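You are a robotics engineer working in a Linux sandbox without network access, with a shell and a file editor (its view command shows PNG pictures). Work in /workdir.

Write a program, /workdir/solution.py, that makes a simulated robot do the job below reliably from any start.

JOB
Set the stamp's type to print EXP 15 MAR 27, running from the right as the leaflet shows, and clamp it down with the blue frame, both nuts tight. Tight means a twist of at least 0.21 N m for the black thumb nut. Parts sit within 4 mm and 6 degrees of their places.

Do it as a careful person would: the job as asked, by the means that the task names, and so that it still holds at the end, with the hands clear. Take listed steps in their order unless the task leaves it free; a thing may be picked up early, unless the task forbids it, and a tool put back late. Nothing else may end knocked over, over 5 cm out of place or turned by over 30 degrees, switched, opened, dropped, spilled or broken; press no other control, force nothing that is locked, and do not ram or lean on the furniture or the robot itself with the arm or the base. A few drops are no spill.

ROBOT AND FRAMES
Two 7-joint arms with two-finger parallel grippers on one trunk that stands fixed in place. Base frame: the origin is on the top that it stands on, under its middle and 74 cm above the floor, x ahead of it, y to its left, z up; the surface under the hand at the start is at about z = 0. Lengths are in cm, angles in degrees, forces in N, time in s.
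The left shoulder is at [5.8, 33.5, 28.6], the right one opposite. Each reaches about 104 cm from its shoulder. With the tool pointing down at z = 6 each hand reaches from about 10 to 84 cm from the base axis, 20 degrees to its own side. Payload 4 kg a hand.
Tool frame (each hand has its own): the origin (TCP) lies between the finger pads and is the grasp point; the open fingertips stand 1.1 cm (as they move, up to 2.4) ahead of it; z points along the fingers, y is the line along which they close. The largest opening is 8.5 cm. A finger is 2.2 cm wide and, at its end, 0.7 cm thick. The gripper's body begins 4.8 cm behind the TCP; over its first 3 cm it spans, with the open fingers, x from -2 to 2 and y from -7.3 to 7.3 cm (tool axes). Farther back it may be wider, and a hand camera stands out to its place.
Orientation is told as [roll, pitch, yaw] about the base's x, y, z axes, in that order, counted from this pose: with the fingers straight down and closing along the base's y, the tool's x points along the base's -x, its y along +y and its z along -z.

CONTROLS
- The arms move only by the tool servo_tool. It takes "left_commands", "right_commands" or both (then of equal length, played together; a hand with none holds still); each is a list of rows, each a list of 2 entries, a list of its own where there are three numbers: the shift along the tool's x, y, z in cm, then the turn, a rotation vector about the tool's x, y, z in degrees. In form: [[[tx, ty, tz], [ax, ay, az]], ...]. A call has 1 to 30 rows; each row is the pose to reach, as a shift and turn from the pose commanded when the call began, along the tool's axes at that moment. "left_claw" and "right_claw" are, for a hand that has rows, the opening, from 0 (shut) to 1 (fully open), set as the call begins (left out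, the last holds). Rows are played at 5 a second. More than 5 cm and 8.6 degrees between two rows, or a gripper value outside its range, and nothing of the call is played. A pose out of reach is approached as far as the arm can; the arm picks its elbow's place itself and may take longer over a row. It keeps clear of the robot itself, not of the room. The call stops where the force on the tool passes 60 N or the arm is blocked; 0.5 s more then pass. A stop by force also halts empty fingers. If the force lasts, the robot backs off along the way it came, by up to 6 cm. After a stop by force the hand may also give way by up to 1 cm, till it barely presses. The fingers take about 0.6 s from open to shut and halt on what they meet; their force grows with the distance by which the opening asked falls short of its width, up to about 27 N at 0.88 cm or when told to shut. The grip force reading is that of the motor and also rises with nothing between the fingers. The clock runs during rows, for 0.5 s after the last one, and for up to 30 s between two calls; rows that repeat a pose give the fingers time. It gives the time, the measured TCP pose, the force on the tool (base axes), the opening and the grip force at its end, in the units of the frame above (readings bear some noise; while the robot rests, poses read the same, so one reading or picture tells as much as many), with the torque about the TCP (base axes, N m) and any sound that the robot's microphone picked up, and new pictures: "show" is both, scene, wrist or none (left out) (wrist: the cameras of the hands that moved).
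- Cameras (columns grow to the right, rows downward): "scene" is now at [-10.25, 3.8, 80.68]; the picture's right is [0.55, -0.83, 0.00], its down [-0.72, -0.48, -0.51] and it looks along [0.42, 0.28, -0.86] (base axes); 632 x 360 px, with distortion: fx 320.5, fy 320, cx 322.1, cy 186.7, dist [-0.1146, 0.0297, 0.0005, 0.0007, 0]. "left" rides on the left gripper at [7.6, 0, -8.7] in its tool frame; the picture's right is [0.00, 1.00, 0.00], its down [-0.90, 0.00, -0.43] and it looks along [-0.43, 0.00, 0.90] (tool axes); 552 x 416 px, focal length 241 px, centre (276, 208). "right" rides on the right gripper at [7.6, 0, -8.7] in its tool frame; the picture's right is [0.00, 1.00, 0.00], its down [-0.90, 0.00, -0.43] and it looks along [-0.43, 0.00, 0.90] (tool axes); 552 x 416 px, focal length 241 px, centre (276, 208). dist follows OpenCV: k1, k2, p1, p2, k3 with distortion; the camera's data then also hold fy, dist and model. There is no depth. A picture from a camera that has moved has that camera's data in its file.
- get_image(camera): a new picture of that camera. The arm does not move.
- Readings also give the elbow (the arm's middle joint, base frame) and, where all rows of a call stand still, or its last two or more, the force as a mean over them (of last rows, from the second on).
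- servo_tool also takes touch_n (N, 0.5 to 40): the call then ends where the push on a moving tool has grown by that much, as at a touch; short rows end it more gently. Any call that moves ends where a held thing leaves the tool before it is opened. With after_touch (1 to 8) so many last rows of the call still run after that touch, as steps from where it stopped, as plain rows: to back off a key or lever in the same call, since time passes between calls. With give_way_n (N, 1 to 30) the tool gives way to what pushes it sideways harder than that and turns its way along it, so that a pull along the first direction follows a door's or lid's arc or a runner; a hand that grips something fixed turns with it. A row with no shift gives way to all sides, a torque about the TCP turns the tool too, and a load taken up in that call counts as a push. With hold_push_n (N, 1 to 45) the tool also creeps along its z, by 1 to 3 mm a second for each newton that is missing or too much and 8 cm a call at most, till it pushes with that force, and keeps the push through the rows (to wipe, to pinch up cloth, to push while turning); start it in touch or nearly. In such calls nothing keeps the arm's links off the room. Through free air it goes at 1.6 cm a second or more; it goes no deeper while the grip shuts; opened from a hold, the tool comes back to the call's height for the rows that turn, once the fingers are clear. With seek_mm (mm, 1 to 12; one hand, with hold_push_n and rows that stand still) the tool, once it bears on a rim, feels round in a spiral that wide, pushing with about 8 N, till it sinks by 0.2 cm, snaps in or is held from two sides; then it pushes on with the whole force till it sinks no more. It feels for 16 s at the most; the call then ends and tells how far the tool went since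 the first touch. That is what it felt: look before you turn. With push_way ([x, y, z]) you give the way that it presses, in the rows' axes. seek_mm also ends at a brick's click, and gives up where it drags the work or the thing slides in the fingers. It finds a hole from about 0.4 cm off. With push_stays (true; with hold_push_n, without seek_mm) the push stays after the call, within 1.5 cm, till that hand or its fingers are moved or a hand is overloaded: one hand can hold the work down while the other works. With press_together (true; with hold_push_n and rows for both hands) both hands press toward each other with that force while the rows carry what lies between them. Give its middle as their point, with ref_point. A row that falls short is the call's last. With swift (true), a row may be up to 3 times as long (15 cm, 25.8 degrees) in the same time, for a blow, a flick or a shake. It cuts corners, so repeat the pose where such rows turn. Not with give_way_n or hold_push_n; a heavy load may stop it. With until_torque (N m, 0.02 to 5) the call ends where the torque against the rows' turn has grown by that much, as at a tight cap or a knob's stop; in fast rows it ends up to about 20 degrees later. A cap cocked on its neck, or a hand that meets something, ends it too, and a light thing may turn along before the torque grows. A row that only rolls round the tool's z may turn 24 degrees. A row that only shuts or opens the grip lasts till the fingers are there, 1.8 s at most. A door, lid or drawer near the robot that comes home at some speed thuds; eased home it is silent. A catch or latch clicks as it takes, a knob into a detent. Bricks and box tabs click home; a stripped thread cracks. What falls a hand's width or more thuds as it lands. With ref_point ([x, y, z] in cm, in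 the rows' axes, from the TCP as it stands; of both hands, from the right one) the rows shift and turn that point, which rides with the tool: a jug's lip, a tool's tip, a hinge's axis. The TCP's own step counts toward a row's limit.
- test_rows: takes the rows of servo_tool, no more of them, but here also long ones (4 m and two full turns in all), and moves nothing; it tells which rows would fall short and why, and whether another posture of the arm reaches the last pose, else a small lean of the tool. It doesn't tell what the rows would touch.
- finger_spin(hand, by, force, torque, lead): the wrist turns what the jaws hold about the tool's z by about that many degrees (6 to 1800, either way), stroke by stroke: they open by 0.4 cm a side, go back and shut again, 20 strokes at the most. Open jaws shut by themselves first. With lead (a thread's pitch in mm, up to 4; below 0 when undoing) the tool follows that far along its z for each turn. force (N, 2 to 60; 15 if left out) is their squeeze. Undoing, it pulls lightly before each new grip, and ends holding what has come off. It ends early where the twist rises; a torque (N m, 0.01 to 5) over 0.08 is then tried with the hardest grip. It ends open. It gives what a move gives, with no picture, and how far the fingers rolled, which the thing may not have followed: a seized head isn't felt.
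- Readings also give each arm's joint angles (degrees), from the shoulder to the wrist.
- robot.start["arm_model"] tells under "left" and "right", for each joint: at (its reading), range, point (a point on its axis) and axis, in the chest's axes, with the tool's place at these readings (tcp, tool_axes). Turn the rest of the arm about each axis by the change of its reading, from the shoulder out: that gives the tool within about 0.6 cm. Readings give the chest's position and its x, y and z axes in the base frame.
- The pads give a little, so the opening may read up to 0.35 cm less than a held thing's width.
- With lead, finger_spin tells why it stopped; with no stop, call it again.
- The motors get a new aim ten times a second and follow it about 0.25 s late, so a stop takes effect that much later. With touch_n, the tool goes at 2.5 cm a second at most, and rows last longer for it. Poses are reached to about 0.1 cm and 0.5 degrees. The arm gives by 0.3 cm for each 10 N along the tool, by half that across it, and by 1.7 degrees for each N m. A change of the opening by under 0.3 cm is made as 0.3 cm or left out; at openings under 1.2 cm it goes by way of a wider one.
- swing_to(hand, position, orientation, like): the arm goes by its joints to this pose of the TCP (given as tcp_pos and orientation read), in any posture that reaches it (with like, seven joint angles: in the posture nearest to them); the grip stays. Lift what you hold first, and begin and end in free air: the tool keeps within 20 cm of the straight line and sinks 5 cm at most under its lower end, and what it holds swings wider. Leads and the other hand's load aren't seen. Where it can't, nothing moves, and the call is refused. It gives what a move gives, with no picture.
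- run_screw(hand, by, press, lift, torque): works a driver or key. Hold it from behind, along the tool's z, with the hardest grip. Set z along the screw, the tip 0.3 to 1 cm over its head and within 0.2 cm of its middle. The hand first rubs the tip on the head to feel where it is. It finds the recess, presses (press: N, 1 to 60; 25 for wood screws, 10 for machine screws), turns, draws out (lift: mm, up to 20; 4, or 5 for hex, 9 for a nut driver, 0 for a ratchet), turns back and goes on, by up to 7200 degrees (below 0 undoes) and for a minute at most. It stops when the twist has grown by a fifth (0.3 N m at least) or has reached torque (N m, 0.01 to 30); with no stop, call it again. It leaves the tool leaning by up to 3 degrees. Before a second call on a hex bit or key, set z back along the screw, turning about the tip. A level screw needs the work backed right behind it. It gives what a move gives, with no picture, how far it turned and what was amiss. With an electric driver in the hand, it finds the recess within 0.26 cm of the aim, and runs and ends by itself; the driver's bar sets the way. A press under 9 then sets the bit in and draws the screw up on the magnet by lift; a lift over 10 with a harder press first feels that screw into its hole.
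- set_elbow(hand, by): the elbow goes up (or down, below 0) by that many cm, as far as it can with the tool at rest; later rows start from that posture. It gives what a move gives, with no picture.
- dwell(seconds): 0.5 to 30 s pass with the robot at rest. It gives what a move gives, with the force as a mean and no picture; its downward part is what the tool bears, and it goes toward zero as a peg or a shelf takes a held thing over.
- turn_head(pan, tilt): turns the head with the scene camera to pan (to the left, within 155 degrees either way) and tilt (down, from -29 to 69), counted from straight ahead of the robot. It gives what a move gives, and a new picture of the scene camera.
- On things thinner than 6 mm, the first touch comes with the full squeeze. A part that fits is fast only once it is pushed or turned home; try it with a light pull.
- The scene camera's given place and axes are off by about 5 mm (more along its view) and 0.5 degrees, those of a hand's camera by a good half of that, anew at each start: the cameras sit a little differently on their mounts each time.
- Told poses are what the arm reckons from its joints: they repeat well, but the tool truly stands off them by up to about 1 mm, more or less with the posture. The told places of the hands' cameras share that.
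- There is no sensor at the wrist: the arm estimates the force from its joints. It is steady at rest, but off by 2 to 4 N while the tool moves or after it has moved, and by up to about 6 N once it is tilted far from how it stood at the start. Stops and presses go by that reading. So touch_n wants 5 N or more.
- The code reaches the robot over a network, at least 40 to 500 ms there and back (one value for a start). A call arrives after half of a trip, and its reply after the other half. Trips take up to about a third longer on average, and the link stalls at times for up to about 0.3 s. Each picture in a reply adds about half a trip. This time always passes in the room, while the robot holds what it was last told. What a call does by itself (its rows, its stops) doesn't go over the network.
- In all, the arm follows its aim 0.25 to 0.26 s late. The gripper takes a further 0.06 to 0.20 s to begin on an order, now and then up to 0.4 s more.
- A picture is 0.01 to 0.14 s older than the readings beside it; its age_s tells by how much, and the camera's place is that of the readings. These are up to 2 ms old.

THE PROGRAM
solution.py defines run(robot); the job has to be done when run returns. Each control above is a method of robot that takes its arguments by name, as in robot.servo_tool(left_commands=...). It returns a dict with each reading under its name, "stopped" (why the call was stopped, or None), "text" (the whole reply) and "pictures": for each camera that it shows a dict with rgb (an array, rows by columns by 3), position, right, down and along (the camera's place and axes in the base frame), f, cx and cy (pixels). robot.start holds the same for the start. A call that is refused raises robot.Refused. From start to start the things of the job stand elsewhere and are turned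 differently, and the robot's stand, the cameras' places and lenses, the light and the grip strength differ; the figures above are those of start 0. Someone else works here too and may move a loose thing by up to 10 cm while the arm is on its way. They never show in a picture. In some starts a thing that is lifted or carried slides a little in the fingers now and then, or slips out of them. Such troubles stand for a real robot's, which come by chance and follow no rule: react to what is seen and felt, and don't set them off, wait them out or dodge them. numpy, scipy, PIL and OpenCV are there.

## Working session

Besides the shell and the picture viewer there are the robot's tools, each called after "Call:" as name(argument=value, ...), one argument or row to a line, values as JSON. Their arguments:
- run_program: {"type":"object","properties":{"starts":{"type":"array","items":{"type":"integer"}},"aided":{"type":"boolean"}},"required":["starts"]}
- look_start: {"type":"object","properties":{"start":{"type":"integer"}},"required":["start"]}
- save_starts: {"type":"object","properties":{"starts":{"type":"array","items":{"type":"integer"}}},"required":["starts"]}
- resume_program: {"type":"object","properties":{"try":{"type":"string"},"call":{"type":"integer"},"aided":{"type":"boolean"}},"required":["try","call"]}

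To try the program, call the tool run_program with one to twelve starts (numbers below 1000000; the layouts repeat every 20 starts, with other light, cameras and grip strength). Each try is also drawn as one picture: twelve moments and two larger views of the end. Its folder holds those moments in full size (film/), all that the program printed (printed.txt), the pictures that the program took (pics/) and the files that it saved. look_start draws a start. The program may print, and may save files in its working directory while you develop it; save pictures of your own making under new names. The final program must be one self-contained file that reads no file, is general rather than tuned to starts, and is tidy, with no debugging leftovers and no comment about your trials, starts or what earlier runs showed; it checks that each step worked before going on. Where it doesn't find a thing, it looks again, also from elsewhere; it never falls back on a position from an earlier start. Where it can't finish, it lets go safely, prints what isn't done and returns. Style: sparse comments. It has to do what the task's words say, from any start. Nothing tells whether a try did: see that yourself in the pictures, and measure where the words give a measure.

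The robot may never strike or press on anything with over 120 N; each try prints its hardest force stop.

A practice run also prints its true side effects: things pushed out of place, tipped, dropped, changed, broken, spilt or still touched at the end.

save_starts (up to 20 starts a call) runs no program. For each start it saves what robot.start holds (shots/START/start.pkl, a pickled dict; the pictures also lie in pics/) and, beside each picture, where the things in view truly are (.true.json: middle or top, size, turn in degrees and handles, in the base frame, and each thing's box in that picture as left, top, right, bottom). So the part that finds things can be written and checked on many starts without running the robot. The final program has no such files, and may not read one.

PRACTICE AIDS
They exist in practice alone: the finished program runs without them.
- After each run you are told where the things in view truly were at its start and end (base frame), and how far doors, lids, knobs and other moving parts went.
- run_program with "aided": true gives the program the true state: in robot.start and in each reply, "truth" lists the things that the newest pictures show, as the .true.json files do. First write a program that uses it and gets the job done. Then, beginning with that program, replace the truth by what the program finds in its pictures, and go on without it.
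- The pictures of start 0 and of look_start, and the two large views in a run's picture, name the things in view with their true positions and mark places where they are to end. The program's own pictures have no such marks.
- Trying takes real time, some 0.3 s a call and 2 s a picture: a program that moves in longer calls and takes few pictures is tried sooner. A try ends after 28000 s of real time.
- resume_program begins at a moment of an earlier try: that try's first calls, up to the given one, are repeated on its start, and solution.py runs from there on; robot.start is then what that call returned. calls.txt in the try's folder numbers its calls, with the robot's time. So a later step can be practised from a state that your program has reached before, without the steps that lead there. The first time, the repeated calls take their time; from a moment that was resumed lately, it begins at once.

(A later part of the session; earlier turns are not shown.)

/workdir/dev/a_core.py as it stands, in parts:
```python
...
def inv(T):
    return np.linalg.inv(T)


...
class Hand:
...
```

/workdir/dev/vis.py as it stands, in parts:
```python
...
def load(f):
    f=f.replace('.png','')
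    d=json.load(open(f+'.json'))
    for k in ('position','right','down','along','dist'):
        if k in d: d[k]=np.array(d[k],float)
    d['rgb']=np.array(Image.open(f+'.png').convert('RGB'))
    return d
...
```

Call:
run_program(
  starts=[20,21,24,25,27,33,35,36],
  aided=true,
)

```text
start 20: the program crashed; ended at 23 s after 8 calls; force stops 0; side effects: none; picture: runs/013_start20/film.png
truly, at the start (base frame, cm): type holder middle [25.0, 15.8, 2.4], turned -90.0 degrees; expiry type middle [32.8, 41.3, 2.0], turned -90.0 degrees; blank type middle [21.2, 41.3, 1.8], turned -90.0 degrees; one type middle [27.0, 38.9, 2.0], turned -90.0 degrees; march type middle [32.8, 34.9, 2.0], turned -90.0 degrees; two type middle [27.0, 34.1, 2.0], turned -90.0 degrees; seven type middle [27.0, 48.5, 2.0], turned -90.0 degrees; clamp frame middle [24.2, -6.2, 2.1], turned -13.0 degrees; black thumb nut middle [18.3, -11.7, 1.3], turned 167.0 degrees; black thumb nut middle [27.0, -13.7, 1.3], turned 167.0 degrees; date stamp leaflet middle [55.6, 15.7, 13.3], turned -87.0 degrees; april type middle [32.8, 47.7, 2.0], turned -90.0 degrees; four type middle [27.0, 43.7, 2.0], turned -90.0 degrees; clamp tray middle [23.6, -8.6, 0.9], turned -103.0 degrees; type tray middle [27.0, 41.3, 0.6], turned -90.0 degrees; eight type middle [21.2, 35.8, 2.0], turned -90.0 degrees
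truly, at the end (base frame, cm): type holder middle [25.0, 15.8, 2.4], turned -90.0 degrees; expiry type middle [32.8, 41.3, 2.0], turned -90.0 degrees; blank type middle [21.2, 41.3, 1.8], turned -90.0 degrees; one type middle [27.0, 38.9, 2.0], turned -90.0 degrees; five type middle [21.2, 46.8, 2.0], turned -90.0 degrees; march type middle [32.8, 34.9, 2.0], turned -90.0 degrees; two type middle [27.0, 34.1, 2.0], turned -90.0 degrees; seven type middle [27.0, 48.5, 2.0], turned -90.0 degrees; clamp frame middle [24.2, -6.2, 2.1], turned -13.0 degrees; black thumb nut middle [18.3, -11.7, 1.3], turned 167.0 degrees; black thumb nut middle [27.0, -13.7, 1.3], turned 167.0 degrees
Traceback (most recent call last):
  File "solution.py", line 290, in run
    for h in hands: look(h,'park')
                    ~~~~^^^^^^^^^^
  File "solution.py", line 269, in look
    def look(h,tag): keep(robot.get_image(camera=h.name),h.name,tag,h)
                     ~~~~^^^^^^^^^^^^^^^^^^^^^^^^^^^^^^^^^^^^^^^^^^^^^
  File "solution.py", line 267, in keep
    if h: h.read(o); p.update(pose=h.pose,opening=h.opening)
          ~~~~~~^^^
  File "solution.py", line 90, in read
    angles = reply[self.name + '_orientation']
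             ~~~~~^^^^^^^^^^^^^^^^^^^^^^^^^^^^
KeyError: 'left_orientation'

start 21: the program crashed; ended at 23 s after 8 calls; force stops 0; side effects: none; picture: runs/013_start21/film.png
truly, at the start (base frame, cm): type holder middle [25.0, -4.2, 2.4], turned -90.0 degrees; expiry type middle [35.2, 23.0, 2.0], turned -90.0 degrees; blank type middle [23.6, 23.1, 1.8], turned -90.0 degrees; one type middle [29.4, 20.6, 2.0], turned -90.0 degrees; five type middle [23.6, 28.6, 2.0], turned -90.0 degrees; march type middle [35.2, 16.6, 2.0], turned -90.0 degrees; two type middle [29.4, 15.8, 2.0], turned -90.0 degrees; seven type middle [29.4, 30.2, 2.0], turned -90.0 degrees; clamp frame middle [27.4, -26.7, 2.1], turned 1.0 degrees; black thumb nut middle [23.0, -33.5, 1.3], turned -179.0 degrees; black thumb nut middle [32.0, -33.3, 1.3], turned -179.0 degrees; date stamp leaflet middle [57.9, -9.1, 13.3], turned -91.0 degrees; april type middle [35.2, 29.4, 2.0], turned -90.0 degrees; four type middle [29.4, 25.4, 2.0], turned -90.0 degrees; clamp tray middle [27.4, -29.2, 0.9], turned -89.0 degrees; type tray middle [29.4, 23.0, 0.6], turned -90.0 degrees
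truly, at the end (base frame, cm): type holder middle [25.0, -4.2, 2.4], turned -90.0 degrees; expiry type middle [35.2, 23.0, 2.0], turned -90.0 degrees; blank type middle [23.6, 23.1, 1.8], turned -90.0 degrees; one type middle [29.4, 20.6, 2.0], turned -90.0 degrees; five type middle [23.6, 28.6, 2.0], turned -90.0 degrees; march type middle [35.2, 16.6, 2.0], turned -90.0 degrees; two type middle [29.4, 15.8, 2.0], turned -90.0 degrees; seven type middle [29.4, 30.2, 2.0], turned -90.0 degrees; clamp frame middle [27.4, -26.7, 2.1], turned 1.0 degrees; black thumb nut middle [23.0, -33.5, 1.3], turned -179.0 degrees; black thumb nut middle [32.0, -33.3, 1.3], turned -179.0 degrees
Traceback (most recent call last):
  File "solution.py", line 290, in run
    for h in hands: look(h,'park')
                    ~~~~^^^^^^^^^^
  File "solution.py", line 269, in look
    def look(h,tag): keep(robot.get_image(camera=h.name),h.name,tag,h)
                     ~~~~^^^^^^^^^^^^^^^^^^^^^^^^^^^^^^^^^^^^^^^^^^^^^
  File "solution.py", line 267, in keep
    if h: h.read(o); p.update(pose=h.pose,opening=h.opening)
          ~~~~~~^^^
  File "solution.py", line 90, in read
    angles = reply[self.name + '_orientation']
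             ~~~~~^^^^^^^^^^^^^^^^^^^^^^^^^^^^
KeyError: 'left_orientation'

start 24: the program crashed; ended at 25 s after 8 calls; force stops 0; side effects: none; picture: runs/013_start24/film.png
truly, at the start (base frame, cm): type holder middle [21.5, -10.6, 2.4], turned -178.0 degrees; expiry type middle [35.8, 23.7, 2.0], turned -86.0 degrees; blank type middle [24.2, 22.9, 1.8], turned -86.0 degrees; one type middle [30.2, 20.9, 2.0], turned -86.0 degrees; five type middle [23.8, 28.4, 2.0], turned -86.0 degrees; march type middle [36.2, 17.3, 2.0], turned -86.0 degrees; two type middle [30.5, 16.1, 2.0], turned -86.0 degrees; seven type middle [29.5, 30.5, 2.0], turned -86.0 degrees; clamp frame middle [27.5, -25.3, 2.1], turned -5.0 degrees; black thumb nut middle [22.4, -31.6, 1.3], turned 175.0 degrees; black thumb nut middle [31.4, -32.3, 1.3], turned 175.0 degrees; date stamp leaflet middle [56.3, 1.1, 13.3], turned -94.0 degrees; april type middle [35.4, 30.0, 2.0], turned -86.0 degrees; four type middle [29.8, 25.7, 2.0], turned -86.0 degrees; type tray middle [30.0, 23.3, 0.6], turned -86.0 degrees; eight type middle [24.6, 17.4, 2.0], turned -86.0 degrees
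truly, at the end (base frame, cm): type holder middle [21.5, -10.6, 2.4], turned -178.0 degrees; expiry type middle [35.8, 23.7, 2.0], turned -86.0 degrees; blank type middle [24.2, 22.9, 1.8], turned -86.0 degrees; one type middle [30.2, 20.9, 2.0], turned -86.0 degrees; five type middle [23.8, 28.4, 2.0], turned -86.0 degrees; march type middle [36.2, 17.3, 2.0], turned -86.0 degrees; two type middle [30.5, 16.1, 2.0], turned -86.0 degrees; seven type middle [29.5, 30.5, 2.0], turned -86.0 degrees; clamp frame middle [27.5, -25.3, 2.1], turned -5.0 degrees; black thumb nut middle [22.4, -31.6, 1.3], turned 175.0 degrees; black thumb nut middle [31.4, -32.3, 1.3], turned 175.0 degrees
Traceback (most recent call last):
  File "solution.py", line 290, in run
    for h in hands: look(h,'park')
                    ~~~~^^^^^^^^^^
  File "solution.py", line 269, in look
    def look(h,tag): keep(robot.get_image(camera=h.name),h.name,tag,h)
                     ~~~~^^^^^^^^^^^^^^^^^^^^^^^^^^^^^^^^^^^^^^^^^^^^^
  File "solution.py", line 267, in keep
    if h: h.read(o); p.update(pose=h.pose,opening=h.opening)
          ~~~~~~^^^
  File "solution.py", line 90, in read
    angles = reply[self.name + '_orientation']
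             ~~~~~^^^^^^^^^^^^^^^^^^^^^^^^^^^^
KeyError: 'left_orientation'

start 25: the program crashed; ended at 22 s after 6 calls; force stops 0; side effects: none; picture: runs/013_start25/film.png
truly, at the start (base frame, cm): type holder middle [23.9, -13.8, 2.4], turned 170.0 degrees; expiry type middle [32.8, 21.3, 2.0], turned -90.0 degrees; blank type middle [21.2, 21.3, 1.8], turned -90.0 degrees; one type middle [27.0, 18.9, 2.0], turned -90.0 degrees; five type middle [21.2, 26.8, 2.0], turned -90.0 degrees; march type middle [32.8, 14.9, 2.0], turned -90.0 degrees; two type middle [27.0, 14.1, 2.0], turned -90.0 degrees; seven type middle [27.0, 28.5, 2.0], turned -90.0 degrees; clamp frame middle [26.7, -26.1, 2.1], turned 0.0 degrees; black thumb nut middle [22.2, -32.8, 1.3], turned 180.0 degrees; black thumb nut middle [31.2, -32.8, 1.3], turned 180.0 degrees; date stamp leaflet middle [56.4, 6.5, 13.3], turned -91.0 degrees; eight type middle [21.2, 15.8, 2.0], turned -90.0 degrees; clamp tray middle [26.7, -28.6, 0.9], turned -90.0 degrees; four type middle [27.0, 23.7, 2.0], turned -90.0 degrees; type tray middle [27.0, 21.3, 0.6], turned -90.0 degrees
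truly, at the end (base frame, cm): type holder middle [23.9, -13.8, 2.4], turned 170.0 degrees; expiry type middle [32.8, 21.3, 2.0], turned -90.0 degrees; blank type middle [21.2, 21.3, 1.8], turned -90.0 degrees; one type middle [27.0, 18.9, 2.0], turned -90.0 degrees; five type middle [21.2, 26.8, 2.0], turned -90.0 degrees; march type middle [32.8, 14.9, 2.0], turned -90.0 degrees; two type middle [27.0, 14.1, 2.0], turned -90.0 degrees; seven type middle [27.0, 28.5, 2.0], turned -90.0 degrees; clamp frame middle [26.7, -26.1, 2.1], turned 0.0 degrees; black thumb nut middle [22.2, -32.8, 1.3], turned 180.0 degrees; black thumb nut middle [31.2, -32.8, 1.3], turned 180.0 degrees
Traceback (most recent call last):
  File "solution.py", line 290, in run
    for h in hands: look(h,'park')
                    ~~~~^^^^^^^^^^
  File "solution.py", line 269, in look
    def look(h,tag): keep(robot.get_image(camera=h.name),h.name,tag,h)
                     ~~~~^^^^^^^^^^^^^^^^^^^^^^^^^^^^^^^^^^^^^^^^^^^^^
  File "solution.py", line 267, in keep
    if h: h.read(o); p.update(pose=h.pose,opening=h.opening)
          ~~~~~~^^^
  File "solution.py", line 90, in read
    angles = reply[self.name + '_orientation']
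             ~~~~~^^^^^^^^^^^^^^^^^^^^^^^^^^^^
KeyError: 'left_orientation'

start 27: the program crashed; ended at 19 s after 6 calls; force stops 0; side effects: none; picture: runs/013_start27/film.png
truly, at the start (base frame, cm): type holder middle [25.0, 5.8, 2.4], turned -90.0 degrees; expiry type middle [35.3, 32.6, 2.0], turned -88.0 degrees; blank type middle [23.7, 32.2, 1.8], turned -88.0 degrees; one type middle [29.6, 30.0, 2.0], turned -88.0 degrees; five type middle [23.4, 37.7, 2.0], turned -88.0 degrees; march type middle [35.5, 26.2, 2.0], turned -88.0 degrees; two type middle [29.8, 25.2, 2.0], turned -88.0 degrees; seven type middle [29.2, 39.6, 2.0], turned -88.0 degrees; clamp frame middle [22.2, -16.5, 2.1], turned -2.0 degrees; black thumb nut middle [17.4, -23.1, 1.3], turned 178.0 degrees; black thumb nut middle [26.4, -23.4, 1.3], turned 178.0 degrees; date stamp leaflet middle [56.6, 13.4, 13.3], turned -86.0 degrees; april type middle [35.0, 39.0, 2.0], turned -88.0 degrees; four type middle [29.4, 34.8, 2.0], turned -88.0 degrees; clamp tray middle [22.1, -19.0, 0.9], turned -92.0 degrees; eight type middle [23.9, 26.7, 2.0], turned -88.0 degrees
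truly, at the end (base frame, cm): type holder middle [25.0, 5.8, 2.4], turned -90.0 degrees; expiry type middle [35.3, 32.6, 2.0], turned -88.0 degrees; blank type middle [23.7, 32.2, 1.8], turned -88.0 degrees; one type middle [29.6, 30.0, 2.0], turned -88.0 degrees; five type middle [23.4, 37.7, 2.0], turned -88.0 degrees; march type middle [35.5, 26.2, 2.0], turned -88.0 degrees; two type middle [29.8, 25.2, 2.0], turned -88.0 degrees; seven type middle [29.2, 39.6, 2.0], turned -88.0 degrees; clamp frame middle [22.2, -16.5, 2.1], turned -2.0 degrees; black thumb nut middle [17.4, -23.1, 1.3], turned 178.0 degrees; black thumb nut middle [26.4, -23.4, 1.3], turned 178.0 degrees
Traceback (most recent call last):
  File "solution.py", line 290, in run
    for h in hands: look(h,'park')
                    ~~~~^^^^^^^^^^
  File "solution.py", line 269, in look
    def look(h,tag): keep(robot.get_image(camera=h.name),h.name,tag,h)
                     ~~~~^^^^^^^^^^^^^^^^^^^^^^^^^^^^^^^^^^^^^^^^^^^^^
  File "solution.py", line 267, in keep
    if h: h.read(o); p.update(pose=h.pose,opening=h.opening)
          ~~~~~~^^^
  File "solution.py", line 90, in read
    angles = reply[self.name + '_orientation']
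             ~~~~~^^^^^^^^^^^^^^^^^^^^^^^^^^^^
KeyError: 'left_orientation'

start 33: the program crashed; ended at 20 s after 6 calls; force stops 0; side effects: none; picture: runs/013_start33/film.png
truly, at the start (base frame, cm): type holder middle [25.0, 15.8, 2.4], turned -90.0 degrees; expiry type middle [34.5, 43.9, 2.0], turned -84.0 degrees; blank type middle [23.0, 42.7, 1.8], turned -84.0 degrees; one type middle [29.0, 40.9, 2.0], turned -84.0 degrees; march type middle [35.2, 37.5, 2.0], turned -84.0 degrees; two type middle [29.5, 36.1, 2.0], turned -84.0 degrees; seven type middle [28.0, 50.5, 2.0], turned -84.0 degrees; clamp frame middle [22.0, -6.1, 2.1], turned 12.0 degrees; black thumb nut middle [19.0, -13.6, 1.3], turned -168.0 degrees; black thumb nut middle [27.8, -11.7, 1.3], turned -168.0 degrees; date stamp leaflet middle [51.1, 7.8, 13.3], turned -86.0 degrees; april type middle [33.9, 50.3, 2.0], turned -84.0 degrees; four type middle [28.5, 45.7, 2.0], turned -84.0 degrees; type tray middle [28.8, 43.3, 0.6], turned -84.0 degrees; clamp tray middle [22.5, -8.6, 0.9], turned -78.0 degrees; eight type middle [23.5, 37.2, 2.0], turned -84.0 degrees
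truly, at the end (base frame, cm): type holder middle [25.0, 15.8, 2.4], turned -90.0 degrees; expiry type middle [34.5, 43.9, 2.0], turned -84.0 degrees; blank type middle [23.0, 42.7, 1.8], turned -84.0 degrees; one type middle [29.0, 40.9, 2.0], turned -84.0 degrees; five type middle [22.4, 48.2, 2.0], turned -84.0 degrees; march type middle [35.2, 37.5, 2.0], turned -84.0 degrees; two type middle [29.5, 36.1, 2.0], turned -84.0 degrees; seven type middle [28.0, 50.5, 2.0], turned -84.0 degrees; clamp frame middle [22.0, -6.1, 2.1], turned 12.0 degrees; black thumb nut middle [19.0, -13.6, 1.3], turned -168.0 degrees; black thumb nut middle [27.8, -11.7, 1.3], turned -168.0 degrees
Traceback (most recent call last):
  File "solution.py", line 290, in run
    for h in hands: look(h,'park')
                    ~~~~^^^^^^^^^^
  File "solution.py", line 269, in look
    def look(h,tag): keep(robot.get_image(camera=h.name),h.name,tag,h)
                     ~~~~^^^^^^^^^^^^^^^^^^^^^^^^^^^^^^^^^^^^^^^^^^^^^
  File "solution.py", line 267, in keep
    if h: h.read(o); p.update(pose=h.pose,opening=h.opening)
          ~~~~~~^^^
  File "solution.py", line 90, in read
    angles = reply[self.name + '_orientation']
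             ~~~~~^^^^^^^^^^^^^^^^^^^^^^^^^^^^
KeyError: 'left_orientation'

start 35: the program crashed; ended at 21 s after 6 calls; force stops 0; side effects: none; picture: runs/013_start35/film.png
truly, at the start (base frame, cm): type holder middle [21.7, -3.0, 2.4], turned -172.0 degrees; expiry type middle [27.8, 31.3, 2.0], turned -90.0 degrees; blank type middle [16.2, 31.3, 1.8], turned -90.0 degrees; one type middle [22.0, 28.9, 2.0], turned -90.0 degrees; five type middle [16.2, 36.8, 2.0], turned -90.0 degrees; march type middle [27.8, 24.9, 2.0], turned -90.0 degrees; two type middle [22.0, 24.1, 2.0], turned -90.0 degrees; seven type middle [22.0, 38.5, 2.0], turned -90.0 degrees; clamp frame middle [23.1, -16.1, 2.1], turned 2.0 degrees; black thumb nut middle [18.8, -22.9, 1.3], turned -178.0 degrees; black thumb nut middle [27.8, -22.7, 1.3], turned -178.0 degrees; date stamp leaflet middle [52.0, 0.8, 13.3], turned -94.0 degrees; april type middle [27.8, 37.7, 2.0], turned -90.0 degrees; clamp tray middle [23.2, -18.6, 0.9], turned -88.0 degrees; four type middle [22.0, 33.7, 2.0], turned -90.0 degrees; type tray middle [22.0, 31.3, 0.6], turned -90.0 degrees
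truly, at the end (base frame, cm): type holder middle [21.7, -3.0, 2.4], turned -172.0 degrees; expiry type middle [27.8, 31.3, 2.0], turned -90.0 degrees; blank type middle [16.2, 31.3, 1.8], turned -90.0 degrees; one type middle [22.0, 28.9, 2.0], turned -90.0 degrees; five type middle [16.2, 36.8, 2.0], turned -90.0 degrees; march type middle [27.8, 24.9, 2.0], turned -90.0 degrees; two type middle [22.0, 24.1, 2.0], turned -90.0 degrees; seven type middle [22.0, 38.5, 2.0], turned -90.0 degrees; clamp frame middle [23.1, -16.1, 2.1], turned 2.0 degrees; black thumb nut middle [18.8, -22.9, 1.3], turned -178.0 degrees; black thumb nut middle [27.8, -22.7, 1.3], turned -178.0 degrees
Traceback (most recent call last):
  File "solution.py", line 290, in run
    for h in hands: look(h,'park')
                    ~~~~^^^^^^^^^^
  File "solution.py", line 269, in look
    def look(h,tag): keep(robot.get_image(camera=h.name),h.name,tag,h)
                     ~~~~^^^^^^^^^^^^^^^^^^^^^^^^^^^^^^^^^^^^^^^^^^^^^
  File "solution.py", line 267, in keep
    if h: h.read(o); p.update(pose=h.pose,opening=h.opening)
          ~~~~~~^^^
  File "solution.py", line 90, in read
    angles = reply[self.name + '_orientation']
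             ~~~~~^^^^^^^^^^^^^^^^^^^^^^^^^^^^
KeyError: 'left_orientation'

start 36: the program crashed; ended at 19 s after 6 calls; force stops 0; side effects: none; picture: runs/013_start36/film.png
truly, at the start (base frame, cm): type holder middle [25.0, -14.2, 2.4], turned -90.0 degrees; expiry type middle [32.8, 11.3, 2.0], turned -90.0 degrees; blank type middle [21.2, 11.3, 1.8], turned -90.0 degrees; one type middle [27.0, 8.9, 2.0], turned -90.0 degrees; five type middle [21.2, 16.8, 2.0], turned -90.0 degrees; march type middle [32.8, 4.9, 2.0], turned -90.0 degrees; two type middle [27.0, 4.1, 2.0], turned -90.0 degrees; seven type middle [27.0, 18.5, 2.0], turned -90.0 degrees; clamp frame middle [26.7, -36.1, 2.1], turned -5.0 degrees; black thumb nut middle [21.6, -42.4, 1.3], turned 175.0 degrees; black thumb nut middle [30.6, -43.1, 1.3], turned 175.0 degrees; date stamp leaflet middle [52.7, -7.8, 13.3], turned -87.0 degrees; four type middle [27.0, 13.7, 2.0], turned -90.0 degrees; eight type middle [21.2, 5.8, 2.0], turned -90.0 degrees; type tray middle [27.0, 11.3, 0.6], turned -90.0 degrees; april type middle [32.8, 17.7, 2.0], turned -90.0 degrees
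truly, at the end (base frame, cm): type holder middle [25.0, -14.2, 2.4], turned -90.0 degrees; expiry type middle [32.8, 11.3, 2.0], turned -90.0 degrees; blank type middle [21.2, 11.3, 1.8], turned -90.0 degrees; one type middle [27.0, 8.9, 2.0], turned -90.0 degrees; five type middle [21.2, 16.8, 2.0], turned -90.0 degrees; march type middle [32.8, 4.9, 2.0], turned -90.0 degrees; two type middle [27.0, 4.1, 2.0], turned -90.0 degrees; seven type middle [27.0, 18.5, 2.0], turned -90.0 degrees; clamp frame middle [26.7, -36.1, 2.1], turned -5.0 degrees; black thumb nut middle [21.6, -42.4, 1.3], turned 175.0 degrees; black thumb nut middle [30.6, -43.1, 1.3], turned 175.0 degrees
Traceback (most recent call last):
  File "solution.py", line 290, in run
    for h in hands: look(h,'park')
                    ~~~~^^^^^^^^^^
  File "solution.py", line 269, in look
    def look(h,tag): keep(robot.get_image(camera=h.name),h.name,tag,h)
                     ~~~~^^^^^^^^^^^^^^^^^^^^^^^^^^^^^^^^^^^^^^^^^^^^^
  File "solution.py", line 267, in keep
    if h: h.read(o); p.update(pose=h.pose,opening=h.opening)
          ~~~~~~^^^
  File "solution.py", line 90, in read
    angles = reply[self.name + '_orientation']
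             ~~~~~^^^^^^^^^^^^^^^^^^^^^^^^^^^^
KeyError: 'left_orientation'
```

```bash
cd /workdir/dev; sed -i 's/if h: h.read(o); p.update/if h: p.update/' d_collect.py; cat a_core.py dbg.py d_collect.py > ../solution.py; python3 - <<'E'
import pickle,sys
from a_core import *
np.set_printoptions(precision=3,suppress=True)
for s in (0,1,2,3,9,15):
    st=pickle.load(open(f'../shots/{s}/start.pkl','rb'))
    class R: start=st
    for n in('left','right'):
        h=Hand(R,n); p=st['pictures'][n]
        C=np.eye(4); C[:3]=np.array([p['right'],p['down'],p['along'],p['position']]).T
        M=inv(h.pose)@C; print(s,n,M[:3,3],M[:3,2],M[:3,0])
print({k:v for k,v in st['pictures']['scene'].items() if k!='rgb'}, st['head pan, tilt'] if 'head pan, tilt' in st else st.keys())
E
```

```text
0 left [ 7.63   0.018 -8.637] [-0.429 -0.001  0.903] [0.001 1.    0.001]
0 right [ 7.59   0.002 -8.82 ] [-0.429 -0.001  0.903] [0.001 1.    0.001]
1 left [ 7.81  0.01 -8.52] [-0.432  0.001  0.902] [ 0.001  1.    -0.001]
1 right [ 7.615 -0.045 -8.813] [-0.431  0.001  0.902] [ 0.001  1.    -0.001]
2 left [ 7.64   0.017 -8.67 ] [-0.431  0.001  0.902] [ 0.     1.    -0.001]
2 right [ 7.665  0.04  -8.793] [-0.432  0.     0.902] [-0.001  1.    -0.001]
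3 left [ 7.64  -0.023 -8.66 ] [-0.431 -0.001  0.902] [-0.     1.     0.001]
3 right [ 7.68   0.007 -8.77 ] [-0.431  0.     0.902] [-0.  1. -0.]
9 left [ 7.64  0.03 -8.66] [-0.43  -0.     0.903] [-0.001  1.    -0.   ]
9 right [ 7.69  0.01 -8.79] [-0.431  0.     0.902] [-0.001  1.    -0.001]
15 left [ 7.63  0.02 -8.64] [-0.431 -0.002  0.902] [-0.001  1.     0.001]
15 right [ 7.585  0.005 -8.797] [-0.43  -0.     0.903] [0.001 1.    0.001]
{'position': array([-10.07,   0.37,  79.83]), 'right': array([ 0.061, -0.998,  0.   ]), 'down': array([-0.919, -0.056, -0.389]), 'along': array([ 0.389,  0.024, -0.921]), 'f': 278.8, 'cx': 322.1, 'cy': 186.7, 'fy': 278.4, 'dist': array([-0.115,  0.03 ,  0.001,  0.001,  0.   ]), 'model': 'radial', 'age_s': 0.026} [3.5, 67.1]
```

Call:
run_program(
  starts=[21],
  aided=true,
)

```text
start 21: the program ran to its end; ended at 282 s after 178 calls; force stops 0; side effects: none; picture: runs/014_start21/film.png
truly, at the start (base frame, cm): type holder middle [25.0, -4.2, 2.4], turned -90.0 degrees; expiry type middle [35.2, 23.0, 2.0], turned -90.0 degrees; blank type middle [23.6, 23.1, 1.8], turned -90.0 degrees; one type middle [29.4, 20.6, 2.0], turned -90.0 degrees; five type middle [23.6, 28.6, 2.0], turned -90.0 degrees; march type middle [35.2, 16.6, 2.0], turned -90.0 degrees; two type middle [29.4, 15.8, 2.0], turned -90.0 degrees; seven type middle [29.4, 30.2, 2.0], turned -90.0 degrees; clamp frame middle [27.4, -26.7, 2.1], turned 1.0 degrees; black thumb nut middle [23.0, -33.5, 1.3], turned -179.0 degrees; black thumb nut middle [32.0, -33.3, 1.3], turned -179.0 degrees; date stamp leaflet middle [57.9, -9.1, 13.3], turned -91.0 degrees; april type middle [35.2, 29.4, 2.0], turned -90.0 degrees; four type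 middle [29.4, 25.4, 2.0], turned -90.0 degrees; clamp tray middle [27.4, -29.2, 0.9], turned -89.0 degrees; type tray middle [29.4, 23.0, 0.6], turned -90.0 degrees
truly, at the end (base frame, cm): type holder middle [25.0, -4.2, 2.4], turned -90.0 degrees; expiry type middle [35.2, 23.0, 2.0], turned -90.0 degrees; blank type middle [23.5, 23.0, 1.8], turned -90.0 degrees; one type middle [29.4, 20.6, 2.0], turned -90.0 degrees; five type middle [23.6, 28.6, 2.0], turned -90.0 degrees; march type middle [36.6, 8.5, 1.7], turned -99.0 degrees; two type middle [32.2, 19.9, 1.3], turned 117.0 degrees; seven type middle [29.4, 30.2, 2.0], turned -90.0 degrees; clamp frame middle [27.4, -26.7, 2.1], turned 1.0 degrees; black thumb nut middle [36.8, -20.6, 1.2], turned 121.0 degrees; black thumb nut middle [32.0, -33.3, 1.3], turned -179.0 degrees
april type [43.5, 21.2, 1.0] 102; four type [36.7, -2.4, 1.0] 102; two type [32.2, 19.9, 1.3] 90; blank type [23.5, 23.0, 1.8] 0; march type [36.6, 8.5, 1.7] 90; nut0 [36.8, -20.6, 1.2] 56;
```

```bash
cd /workdir/dev; python3 - <<'E'
import pickle,sys
from a_core import *
np.set_printoptions(precision=3,suppress=True)
D=pickle.load(open('../runs/014_start21/data.pkl','rb'))
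for p in D:
    if p['cam']=='scene': continue
    C=np.eye(4); C[:3]=np.array([p['right'],p['down'],p['along'],p['position']]).T
    M=inv(p['pose'])@C; print(p['cam'][0],p['tag'][:14],M[:3,3],M[:3,2],p['opening'])
E
```

```text
l start [ 7.645  0.03  -8.663] [-0.43  -0.001  0.903] 8.53
r start [ 7.615 -0.013 -8.773] [-0.431  0.     0.903] 8.53
l park [ 7.652 -0.014 -8.669] [-0.43  -0.     0.903] 8.53
r park [ 7.745 -0.029 -8.752] [-0.43  -0.001  0.903] 8.53
l holder [ 7.62   0.002 -8.633] [-0.431 -0.002  0.902] 8.53
l holder [ 7.66 -0.01 -8.66] [-0.43  -0.     0.903] 8.53
l holder [ 7.635  0.032 -8.64 ] [-0.43   0.     0.903] 8.53
r holder [ 7.625 -0.037 -8.757] [-0.432 -0.001  0.902] 8.53
r holder [ 7.692  0.007 -8.797] [-0.43  -0.002  0.903] 8.53
r holder [ 7.606  0.063 -8.777] [-0.429 -0.     0.903] 8.53
r holder [ 7.57  -0.031 -8.78 ] [-0.431 -0.     0.902] 8.53
r tray [ 7.625  0.035 -8.797] [-0.429 -0.     0.903] 8.53
r tray [ 7.645  0.065 -8.787] [-0.429 -0.     0.903] 8.53
l frame [ 7.649 -0.023 -8.673] [-0.429 -0.     0.903] 8.53
r hover april ty [ 7.611  0.037 -8.783] [-0.43  -0.001  0.903] 4.45
r held april typ [ 7.743 -0.001 -8.704] [-0.43  -0.     0.903] 1.6
r fell april typ [ 7.739 -0.039 -8.749] [-0.43  -0.     0.903] 5.03
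r drop april typ [ 7.659 -0.001 -8.773] [-0.43  -0.002  0.903] 8.53
r drop april typ [ 7.667  0.055 -8.78 ] [-0.43  -0.001  0.903] 8.53
r hover four typ [ 7.63   0.015 -8.8  ] [-0.429  0.001  0.903] 4.45
r held four type [ 7.605 -0.031 -8.769] [-0.429  0.001  0.903] 1.6
r fell four type [ 7.605 -0.054 -8.802] [-0.429  0.001  0.903] 5.0
r drop four type [ 7.608  0.044 -8.78 ] [-0.43   0.     0.903] 8.53
r drop four type [ 7.572 -0.007 -8.777] [-0.431 -0.001  0.902] 8.53
r drop four type [ 7.683  0.025 -8.8  ] [-0.429 -0.001  0.903] 8.53
r hover two type [ 7.605  0.039 -8.773] [-0.429 -0.     0.903] 4.45
r held two type [ 7.684  0.042 -8.811] [-0.43  -0.     0.903] 1.6
r fell two type [ 7.7    0.084 -8.783] [-0.429  0.     0.903] 5.0
r drop two type [ 7.616  0.032 -8.81 ] [-0.43   0.     0.903] 8.53
r drop two type [ 7.578 -0.021 -8.81 ] [-0.43   0.     0.903] 8.53
r hover blank ty [ 7.605  0.039 -8.797] [-0.429 -0.     0.903] 4.39
r held blank typ [ 7.625  0.039 -8.767] [-0.429 -0.     0.903] 1.6
r fell blank typ [ 7.641  0.039 -8.794] [-0.431 -0.     0.903] 5.0
r drop blank typ [ 7.631  0.059 -8.764] [-0.43  -0.     0.903] 8.53
r drop blank typ [ 7.615  0.016 -8.777] [-0.431  0.     0.902] 8.53
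r drop blank typ [ 7.699 -0.026 -8.777] [-0.43  -0.001  0.903] 8.47
r hover march ty [ 7.625  0.055 -8.773] [-0.43   0.     0.903] 4.45
r held march typ [ 7.664  0.041 -8.773] [-0.43  -0.     0.903] 1.6
r fell march typ [ 7.703  0.017 -8.767] [-0.43   0.     0.903] 5.03
r drop march typ [ 7.627  0.04  -8.8  ] [-0.43  -0.001  0.903] 8.53
r drop march typ [ 7.556 -0.022 -8.78 ] [-0.431  0.     0.902] 8.53
r drop march typ [ 7.662  0.002 -8.777] [-0.43  -0.002  0.903] 8.53
l hover nut0 [ 7.675  0.003 -8.65 ] [-0.43  -0.001  0.903] 4.39
l held nut0 [ 7.605  0.028 -8.663] [-0.431 -0.001  0.903] 2.79
l fell nut0 [ 7.627 -0.017 -8.617] [-0.431  0.001  0.902] 5.0
l drop nut0 [ 7.583 -0.01  -8.644] [-0.431  0.     0.903] 8.47
l drop nut0 [ 7.633 -0.047 -8.623] [-0.43  -0.     0.903] 8.47
l drop nut0 [ 7.65   0.033 -8.65 ] [-0.431 -0.     0.903] 8.47
```

Call:
run_program(
  starts=[20,24,27,33,35,36],
  aided=true,
)

```text
start 20: the program ran to its end; ended at 267 s after 144 calls; force stops 0; side effects: none; picture: runs/015_start20/film.png
truly, at the start (base frame, cm): type holder middle [25.0, 15.8, 2.4], turned -90.0 degrees; expiry type middle [32.8, 41.3, 2.0], turned -90.0 degrees; blank type middle [21.2, 41.3, 1.8], turned -90.0 degrees; one type middle [27.0, 38.9, 2.0], turned -90.0 degrees; march type middle [32.8, 34.9, 2.0], turned -90.0 degrees; two type middle [27.0, 34.1, 2.0], turned -90.0 degrees; seven type middle [27.0, 48.5, 2.0], turned -90.0 degrees; clamp frame middle [24.2, -6.2, 2.1], turned -13.0 degrees; black thumb nut middle [18.3, -11.7, 1.3], turned 167.0 degrees; black thumb nut middle [27.0, -13.7, 1.3], turned 167.0 degrees; date stamp leaflet middle [55.6, 15.7, 13.3], turned -87.0 degrees; april type middle [32.8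, 47.7, 2.0], turned -90.0 degrees; four type middle [27.0, 43.7, 2.0], turned -90.0 degrees; clamp tray middle [23.6, -8.6, 0.9], turned -103.0 degrees; type tray middle [27.0, 41.3, 0.6], turned -90.0 degrees; eight type middle [21.2, 35.8, 2.0], turned -90.0 degrees
truly, at the end (base frame, cm): type holder middle [25.0, 15.8, 2.4], turned -90.0 degrees; expiry type middle [32.8, 41.3, 2.0], turned -90.0 degrees; blank type middle [21.2, 41.3, 1.8], turned -90.0 degrees; one type middle [27.0, 38.9, 2.0], turned -90.0 degrees; five type middle [21.2, 46.8, 2.0], turned -90.0 degrees; march type middle [32.7, 20.6, 1.0], turned 129.0 degrees; two type middle [27.0, 34.1, 2.0], turned -90.0 degrees; seven type middle [27.0, 48.5, 2.0], turned -90.0 degrees; clamp frame middle [24.2, -6.2, 2.1], turned -13.0 degrees; black thumb nut middle [38.2, 4.8, 0.7], turned -108.0 degrees; black thumb nut middle [27.0, -13.8, 1.3], turned 167.0 degrees
april type [32.5, 47.7, 2.0] 0; two type [27.0, 34.1, 2.0] 0; march type [32.7, 20.6, 1.0] 102; nut0 [38.2, 4.8, 0.7] 180;

start 24: the program ran to its end; ended at 307 s after 162 calls; force stops 0; side effects: none; picture: runs/015_start24/film.png
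truly, at the start (base frame, cm): type holder middle [21.5, -10.6, 2.4], turned -178.0 degrees; expiry type middle [35.8, 23.7, 2.0], turned -86.0 degrees; blank type middle [24.2, 22.9, 1.8], turned -86.0 degrees; one type middle [30.2, 20.9, 2.0], turned -86.0 degrees; five type middle [23.8, 28.4, 2.0], turned -86.0 degrees; march type middle [36.2, 17.3, 2.0], turned -86.0 degrees; two type middle [30.5, 16.1, 2.0], turned -86.0 degrees; seven type middle [29.5, 30.5, 2.0], turned -86.0 degrees; clamp frame middle [27.5, -25.3, 2.1], turned -5.0 degrees; black thumb nut middle [22.4, -31.6, 1.3], turned 175.0 degrees; black thumb nut middle [31.4, -32.3, 1.3], turned 175.0 degrees; date stamp leaflet middle [56.3, 1.1, 13.3], turned -94.0 degrees; april type middle [35.4, 30.0, 2.0], turned -86.0 degrees; four type middle [29.8, 25.7, 2.0], turned -86.0 degrees; type tray middle [30.0, 23.3, 0.6], turned -86.0 degrees; eight type middle [24.6, 17.4, 2.0], turned -86.0 degrees
truly, at the end (base frame, cm): type holder middle [21.5, -10.6, 2.4], turned -178.0 degrees; expiry type middle [35.8, 23.7, 2.0], turned -86.0 degrees; blank type middle [26.8, 26.8, 1.8], turned -52.0 degrees; one type middle [30.2, 20.9, 2.0], turned -86.0 degrees; five type middle [23.8, 28.4, 2.0], turned -86.0 degrees; march type middle [33.7, -4.9, 1.4], turned 24.0 degrees; two type middle [32.2, 20.1, 2.0], turned -28.0 degrees; seven type middle [29.5, 30.5, 2.0], turned -86.0 degrees; clamp frame middle [27.5, -25.3, 2.1], turned -5.0 degrees; black thumb nut middle [22.4, -31.6, 1.3], turned 175.0 degrees; black thumb nut middle [31.4, -32.3, 1.3], turned 175.0 degrees
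april type [43.1, 16.9, 1.0] 102; four type [39.3, -13.3, 0.7] 90; two type [32.2, 20.1, 2.0] 0; blank type [26.8, 26.8, 1.8] 0; march type [33.7, -4.9, 1.4] 180;

start 27: the program ran to its end; ended at 235 s after 148 calls; force stops 0; side effects: none; picture: runs/015_start27/film.png
truly, at the start (base frame, cm): type holder middle [25.0, 5.8, 2.4], turned -90.0 degrees; expiry type middle [35.3, 32.6, 2.0], turned -88.0 degrees; blank type middle [23.7, 32.2, 1.8], turned -88.0 degrees; one type middle [29.6, 30.0, 2.0], turned -88.0 degrees; five type middle [23.4, 37.7, 2.0], turned -88.0 degrees; march type middle [35.5, 26.2, 2.0], turned -88.0 degrees; two type middle [29.8, 25.2, 2.0], turned -88.0 degrees; seven type middle [29.2, 39.6, 2.0], turned -88.0 degrees; clamp frame middle [22.2, -16.5, 2.1], turned -2.0 degrees; black thumb nut middle [17.4, -23.1, 1.3], turned 178.0 degrees; black thumb nut middle [26.4, -23.4, 1.3], turned 178.0 degrees; date stamp leaflet middle [56.6, 13.4, 13.3], turned -86.0 degrees; april type middle [35.0, 39.0, 2.0], turned -88.0 degrees; four type middle [29.4, 34.8, 2.0], turned -88.0 degrees; clamp tray middle [22.1, -19.0, 0.9], turned -92.0 degrees; eight type middle [23.9, 26.7, 2.0], turned -88.0 degrees
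truly, at the end (base frame, cm): type holder middle [25.0, 5.8, 2.4], turned -90.0 degrees; expiry type middle [35.3, 32.6, 2.0], turned -88.0 degrees; blank type middle [35.7, 7.9, 0.7], turned -34.0 degrees; one type middle [29.6, 30.0, 2.0], turned -88.0 degrees; five type middle [23.4, 37.7, 2.0], turned -88.0 degrees; march type middle [27.4, 36.6, 2.0], turned -128.0 degrees; two type middle [37.8, 15.4, 0.7], turned 41.0 degrees; seven type middle [29.2, 39.6, 2.0], turned -88.0 degrees; clamp frame middle [22.2, -16.5, 2.1], turned -2.0 degrees; black thumb nut middle [44.3, 2.3, 0.7], turned -68.0 degrees; black thumb nut middle [26.4, -23.4, 1.3], turned 178.0 degrees
april type [42.4, 24.7, 1.7] 90; two type [37.8, 15.4, 0.7] 90; blank type [35.7, 7.9, 0.7] 90; march type [27.4, 36.6, 2.0] 0; nut0 [44.3, 2.3, 0.7] 180;

start 33: the program ran to its end; ended at 220 s after 130 calls; force stops 0; side effects: none; picture: runs/015_start33/film.png
truly, at the start (base frame, cm): type holder middle [25.0, 15.8, 2.4], turned -90.0 degrees; expiry type middle [34.5, 43.9, 2.0], turned -84.0 degrees; blank type middle [23.0, 42.7, 1.8], turned -84.0 degrees; one type middle [29.0, 40.9, 2.0], turned -84.0 degrees; march type middle [35.2, 37.5, 2.0], turned -84.0 degrees; two type middle [29.5, 36.1, 2.0], turned -84.0 degrees; seven type middle [28.0, 50.5, 2.0], turned -84.0 degrees; clamp frame middle [22.0, -6.1, 2.1], turned 12.0 degrees; black thumb nut middle [19.0, -13.6, 1.3], turned -168.0 degrees; black thumb nut middle [27.8, -11.7, 1.3], turned -168.0 degrees; date stamp leaflet middle [51.1, 7.8, 13.3], turned -86.0 degrees; april type middle [33.9, 50.3, 2.0], turned -84.0 degrees; four type middle [28.5, 45.7, 2.0], turned -84.0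 degrees; type tray middle [28.8, 43.3, 0.6], turned -84.0 degrees; clamp tray middle [22.5, -8.6, 0.9], turned -78.0 degrees; eight type middle [23.5, 37.2, 2.0], turned -84.0 degrees
truly, at the end (base frame, cm): type holder middle [25.0, 15.8, 2.4], turned -90.0 degrees; expiry type middle [34.5, 43.9, 2.0], turned -84.0 degrees; blank type middle [23.0, 42.7, 1.8], turned -84.0 degrees; one type middle [28.5, 40.8, 2.0], turned -78.0 degrees; five type middle [22.4, 48.2, 2.0], turned -84.0 degrees; march type middle [31.3, 41.5, 2.0], turned 104.0 degrees; two type middle [29.5, 36.1, 2.0], turned -84.0 degrees; seven type middle [28.0, 50.5, 2.0], turned -84.0 degrees; clamp frame middle [22.0, -6.1, 2.1], turned 12.0 degrees; black thumb nut middle [37.6, 6.9, 0.7], turned 46.0 degrees; black thumb nut middle [27.8, -11.7, 1.3], turned -168.0 degrees
april type [42.1, 35.3, 1.0] 102; four type [32.3, 27.5, 1.0] 102; march type [31.3, 41.5, 2.0] 0; nut0 [37.6, 6.9, 0.7] 180;

start 35: the program ran to its end; ended at 182 s after 100 calls; force stops 0; side effects: none; picture: runs/015_start35/film.png
truly, at the start (base frame, cm): type holder middle [21.7, -3.0, 2.4], turned -172.0 degrees; expiry type middle [27.8, 31.3, 2.0], turned -90.0 degrees; blank type middle [16.2, 31.3, 1.8], turned -90.0 degrees; one type middle [22.0, 28.9, 2.0], turned -90.0 degrees; five type middle [16.2, 36.8, 2.0], turned -90.0 degrees; march type middle [27.8, 24.9, 2.0], turned -90.0 degrees; two type middle [22.0, 24.1, 2.0], turned -90.0 degrees; seven type middle [22.0, 38.5, 2.0], turned -90.0 degrees; clamp frame middle [23.1, -16.1, 2.1], turned 2.0 degrees; black thumb nut middle [18.8, -22.9, 1.3], turned -178.0 degrees; black thumb nut middle [27.8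, -22.7, 1.3], turned -178.0 degrees; date stamp leaflet middle [52.0, 0.8, 13.3], turned -94.0 degrees; april type middle [27.8, 37.7, 2.0], turned -90.0 degrees; clamp tray middle [23.2, -18.6, 0.9], turned -88.0 degrees; four type middle [22.0, 33.7, 2.0], turned -90.0 degrees; type tray middle [22.0, 31.3, 0.6], turned -90.0 degrees
truly, at the end (base frame, cm): type holder middle [21.7, -3.0, 2.4], turned -172.0 degrees; expiry type middle [27.8, 31.3, 2.0], turned -90.0 degrees; blank type middle [16.2, 31.3, 1.8], turned -90.0 degrees; one type middle [22.0, 28.9, 2.0], turned -90.0 degrees; five type middle [16.2, 36.8, 2.0], turned -90.0 degrees; march type middle [27.8, 24.9, 2.0], turned -90.0 degrees; two type middle [22.0, 24.1, 2.0], turned -90.0 degrees; seven type middle [22.0, 38.5, 2.0], turned -90.0 degrees; clamp frame middle [23.1, -16.1, 2.1], turned 2.0 degrees; black thumb nut middle [34.3, -15.0, 3.0], turned -73.0 degrees; black thumb nut middle [27.8, -22.7, 1.3], turned -178.0 degrees
four type [34.4, 5.7, 0.7] 90; nut0 [34.3, -15.0, 3.0] 0;

start 36: the program ran to its end; ended at 251 s after 156 calls; force stops 0; side effects: none; picture: runs/015_start36/film.png
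truly, at the start (base frame, cm): type holder middle [25.0, -14.2, 2.4], turned -90.0 degrees; expiry type middle [32.8, 11.3, 2.0], turned -90.0 degrees; blank type middle [21.2, 11.3, 1.8], turned -90.0 degrees; one type middle [27.0, 8.9, 2.0], turned -90.0 degrees; five type middle [21.2, 16.8, 2.0], turned -90.0 degrees; march type middle [32.8, 4.9, 2.0], turned -90.0 degrees; two type middle [27.0, 4.1, 2.0], turned -90.0 degrees; seven type middle [27.0, 18.5, 2.0], turned -90.0 degrees; clamp frame middle [26.7, -36.1, 2.1], turned -5.0 degrees; black thumb nut middle [21.6, -42.4, 1.3], turned 175.0 degrees; black thumb nut middle [30.6, -43.1, 1.3], turned 175.0 degrees; date stamp leaflet middle [52.7, -7.8, 13.3], turned -87.0 degrees; four type middle [27.0, 13.7, 2.0], turned -90.0 degrees; eight type middle [21.2, 5.8, 2.0], turned -90.0 degrees; type tray middle [27.0, 11.3, 0.6], turned -90.0 degrees; april type middle [32.8, 17.7, 2.0], turned -90.0 degrees
truly, at the end (base frame, cm): type holder middle [25.0, -14.2, 2.4], turned -90.0 degrees; expiry type middle [32.8, 11.3, 2.0], turned -89.0 degrees; blank type middle [34.6, -16.0, 1.2], turned 152.0 degrees; one type middle [27.0, 8.9, 2.0], turned -90.0 degrees; five type middle [21.2, 16.8, 2.0], turned -90.0 degrees; march type middle [23.6, 14.1, 2.0], turned -50.0 degrees; two type middle [30.7, 9.4, 2.0], turned -85.0 degrees; seven type middle [27.0, 18.5, 2.0], turned -90.0 degrees; clamp frame middle [26.7, -36.1, 2.1], turned -5.0 degrees; black thumb nut middle [21.6, -42.4, 1.3], turned 175.0 degrees; black thumb nut middle [30.6, -43.1, 1.3], turned 175.0 degrees
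april type [40.7, -7.3, 1.7] 90; four type [40.8, 6.0, 1.0] 102; two type [30.7, 9.4, 2.0] 0; blank type [34.6, -16.0, 1.2] 180; march type [23.6, 14.1, 2.0] 0;
```

```bash
cd /workdir/dev; cat > dat.py <<'E'
import pickle,glob,re
import numpy as np, cv2
def sets():
    return {int(re.findall(r'start(\d+)',f)[0]):f for f in sorted(glob.glob('/workdir/runs/01[45]_start*/data.pkl'))}
def load(s):
    D=pickle.load(open(sets()[s],'rb'))
    for p in D:
        p['rgb']=cv2.imdecode(p.pop('jpg'),1)
        C=np.eye(4); C[:3]=np.array([p['right'],p['down'],p['along'],p['position']]).T
        u,_,v=np.linalg.svd(C[:3,:3]); C[:3,:3]=u@v; p['C']=C
    for n in('left','right'):
        Ms=[np.linalg.inv(p['pose'])@p['C'] for p in D if p['cam']==n]
        M=np.median(Ms,0); u,_,v=np.linalg.svd(M[:3,:3]); M[:3,:3]=u@v
        for p in D:
            if p['cam']==n: p['M']=M; p['pose']=p['C']@np.linalg.inv(M)
    return D
def grid(ims,out,cols=3,sc=1):
    from PIL import Image
    ims=[np.repeat(i[...,None],3,2) if i.ndim==2 else i for i in ims]
    h=max(i.shape[0] for i in ims); w=max(i.shape[1] for i in ims)
    W=np.zeros((h*((len(ims)+cols-1)//cols),w*cols,3),np.uint8)
    for k,i in enumerate(ims): W[k//cols*h:k//cols*h+i.shape[0],k%cols*w:k%cols*w+i.shape[1]]=np.clip(i,0,255)
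    if sc!=1: W=cv2.resize(W,None,fx=sc,fy=sc,interpolation=cv2.INTER_AREA if sc<1 else cv2.INTER_CUBIC)
    Image.fromarray(W).save(out)
E
python3 - <<'E'
from dat import *
ims=[]
for s in sets():
    D=load(s)
    ims+= [[p for p in D if p['tag']==t][k]['rgb'] for t,k in (('end',0),('tray',0),('holder',0))]+[[p for p in D if p['tag'].startswith('drop')][-1]['rgb']]
grid(ims,'/tmp/m.png',4,.66)
E
```

```text
(no output)
```

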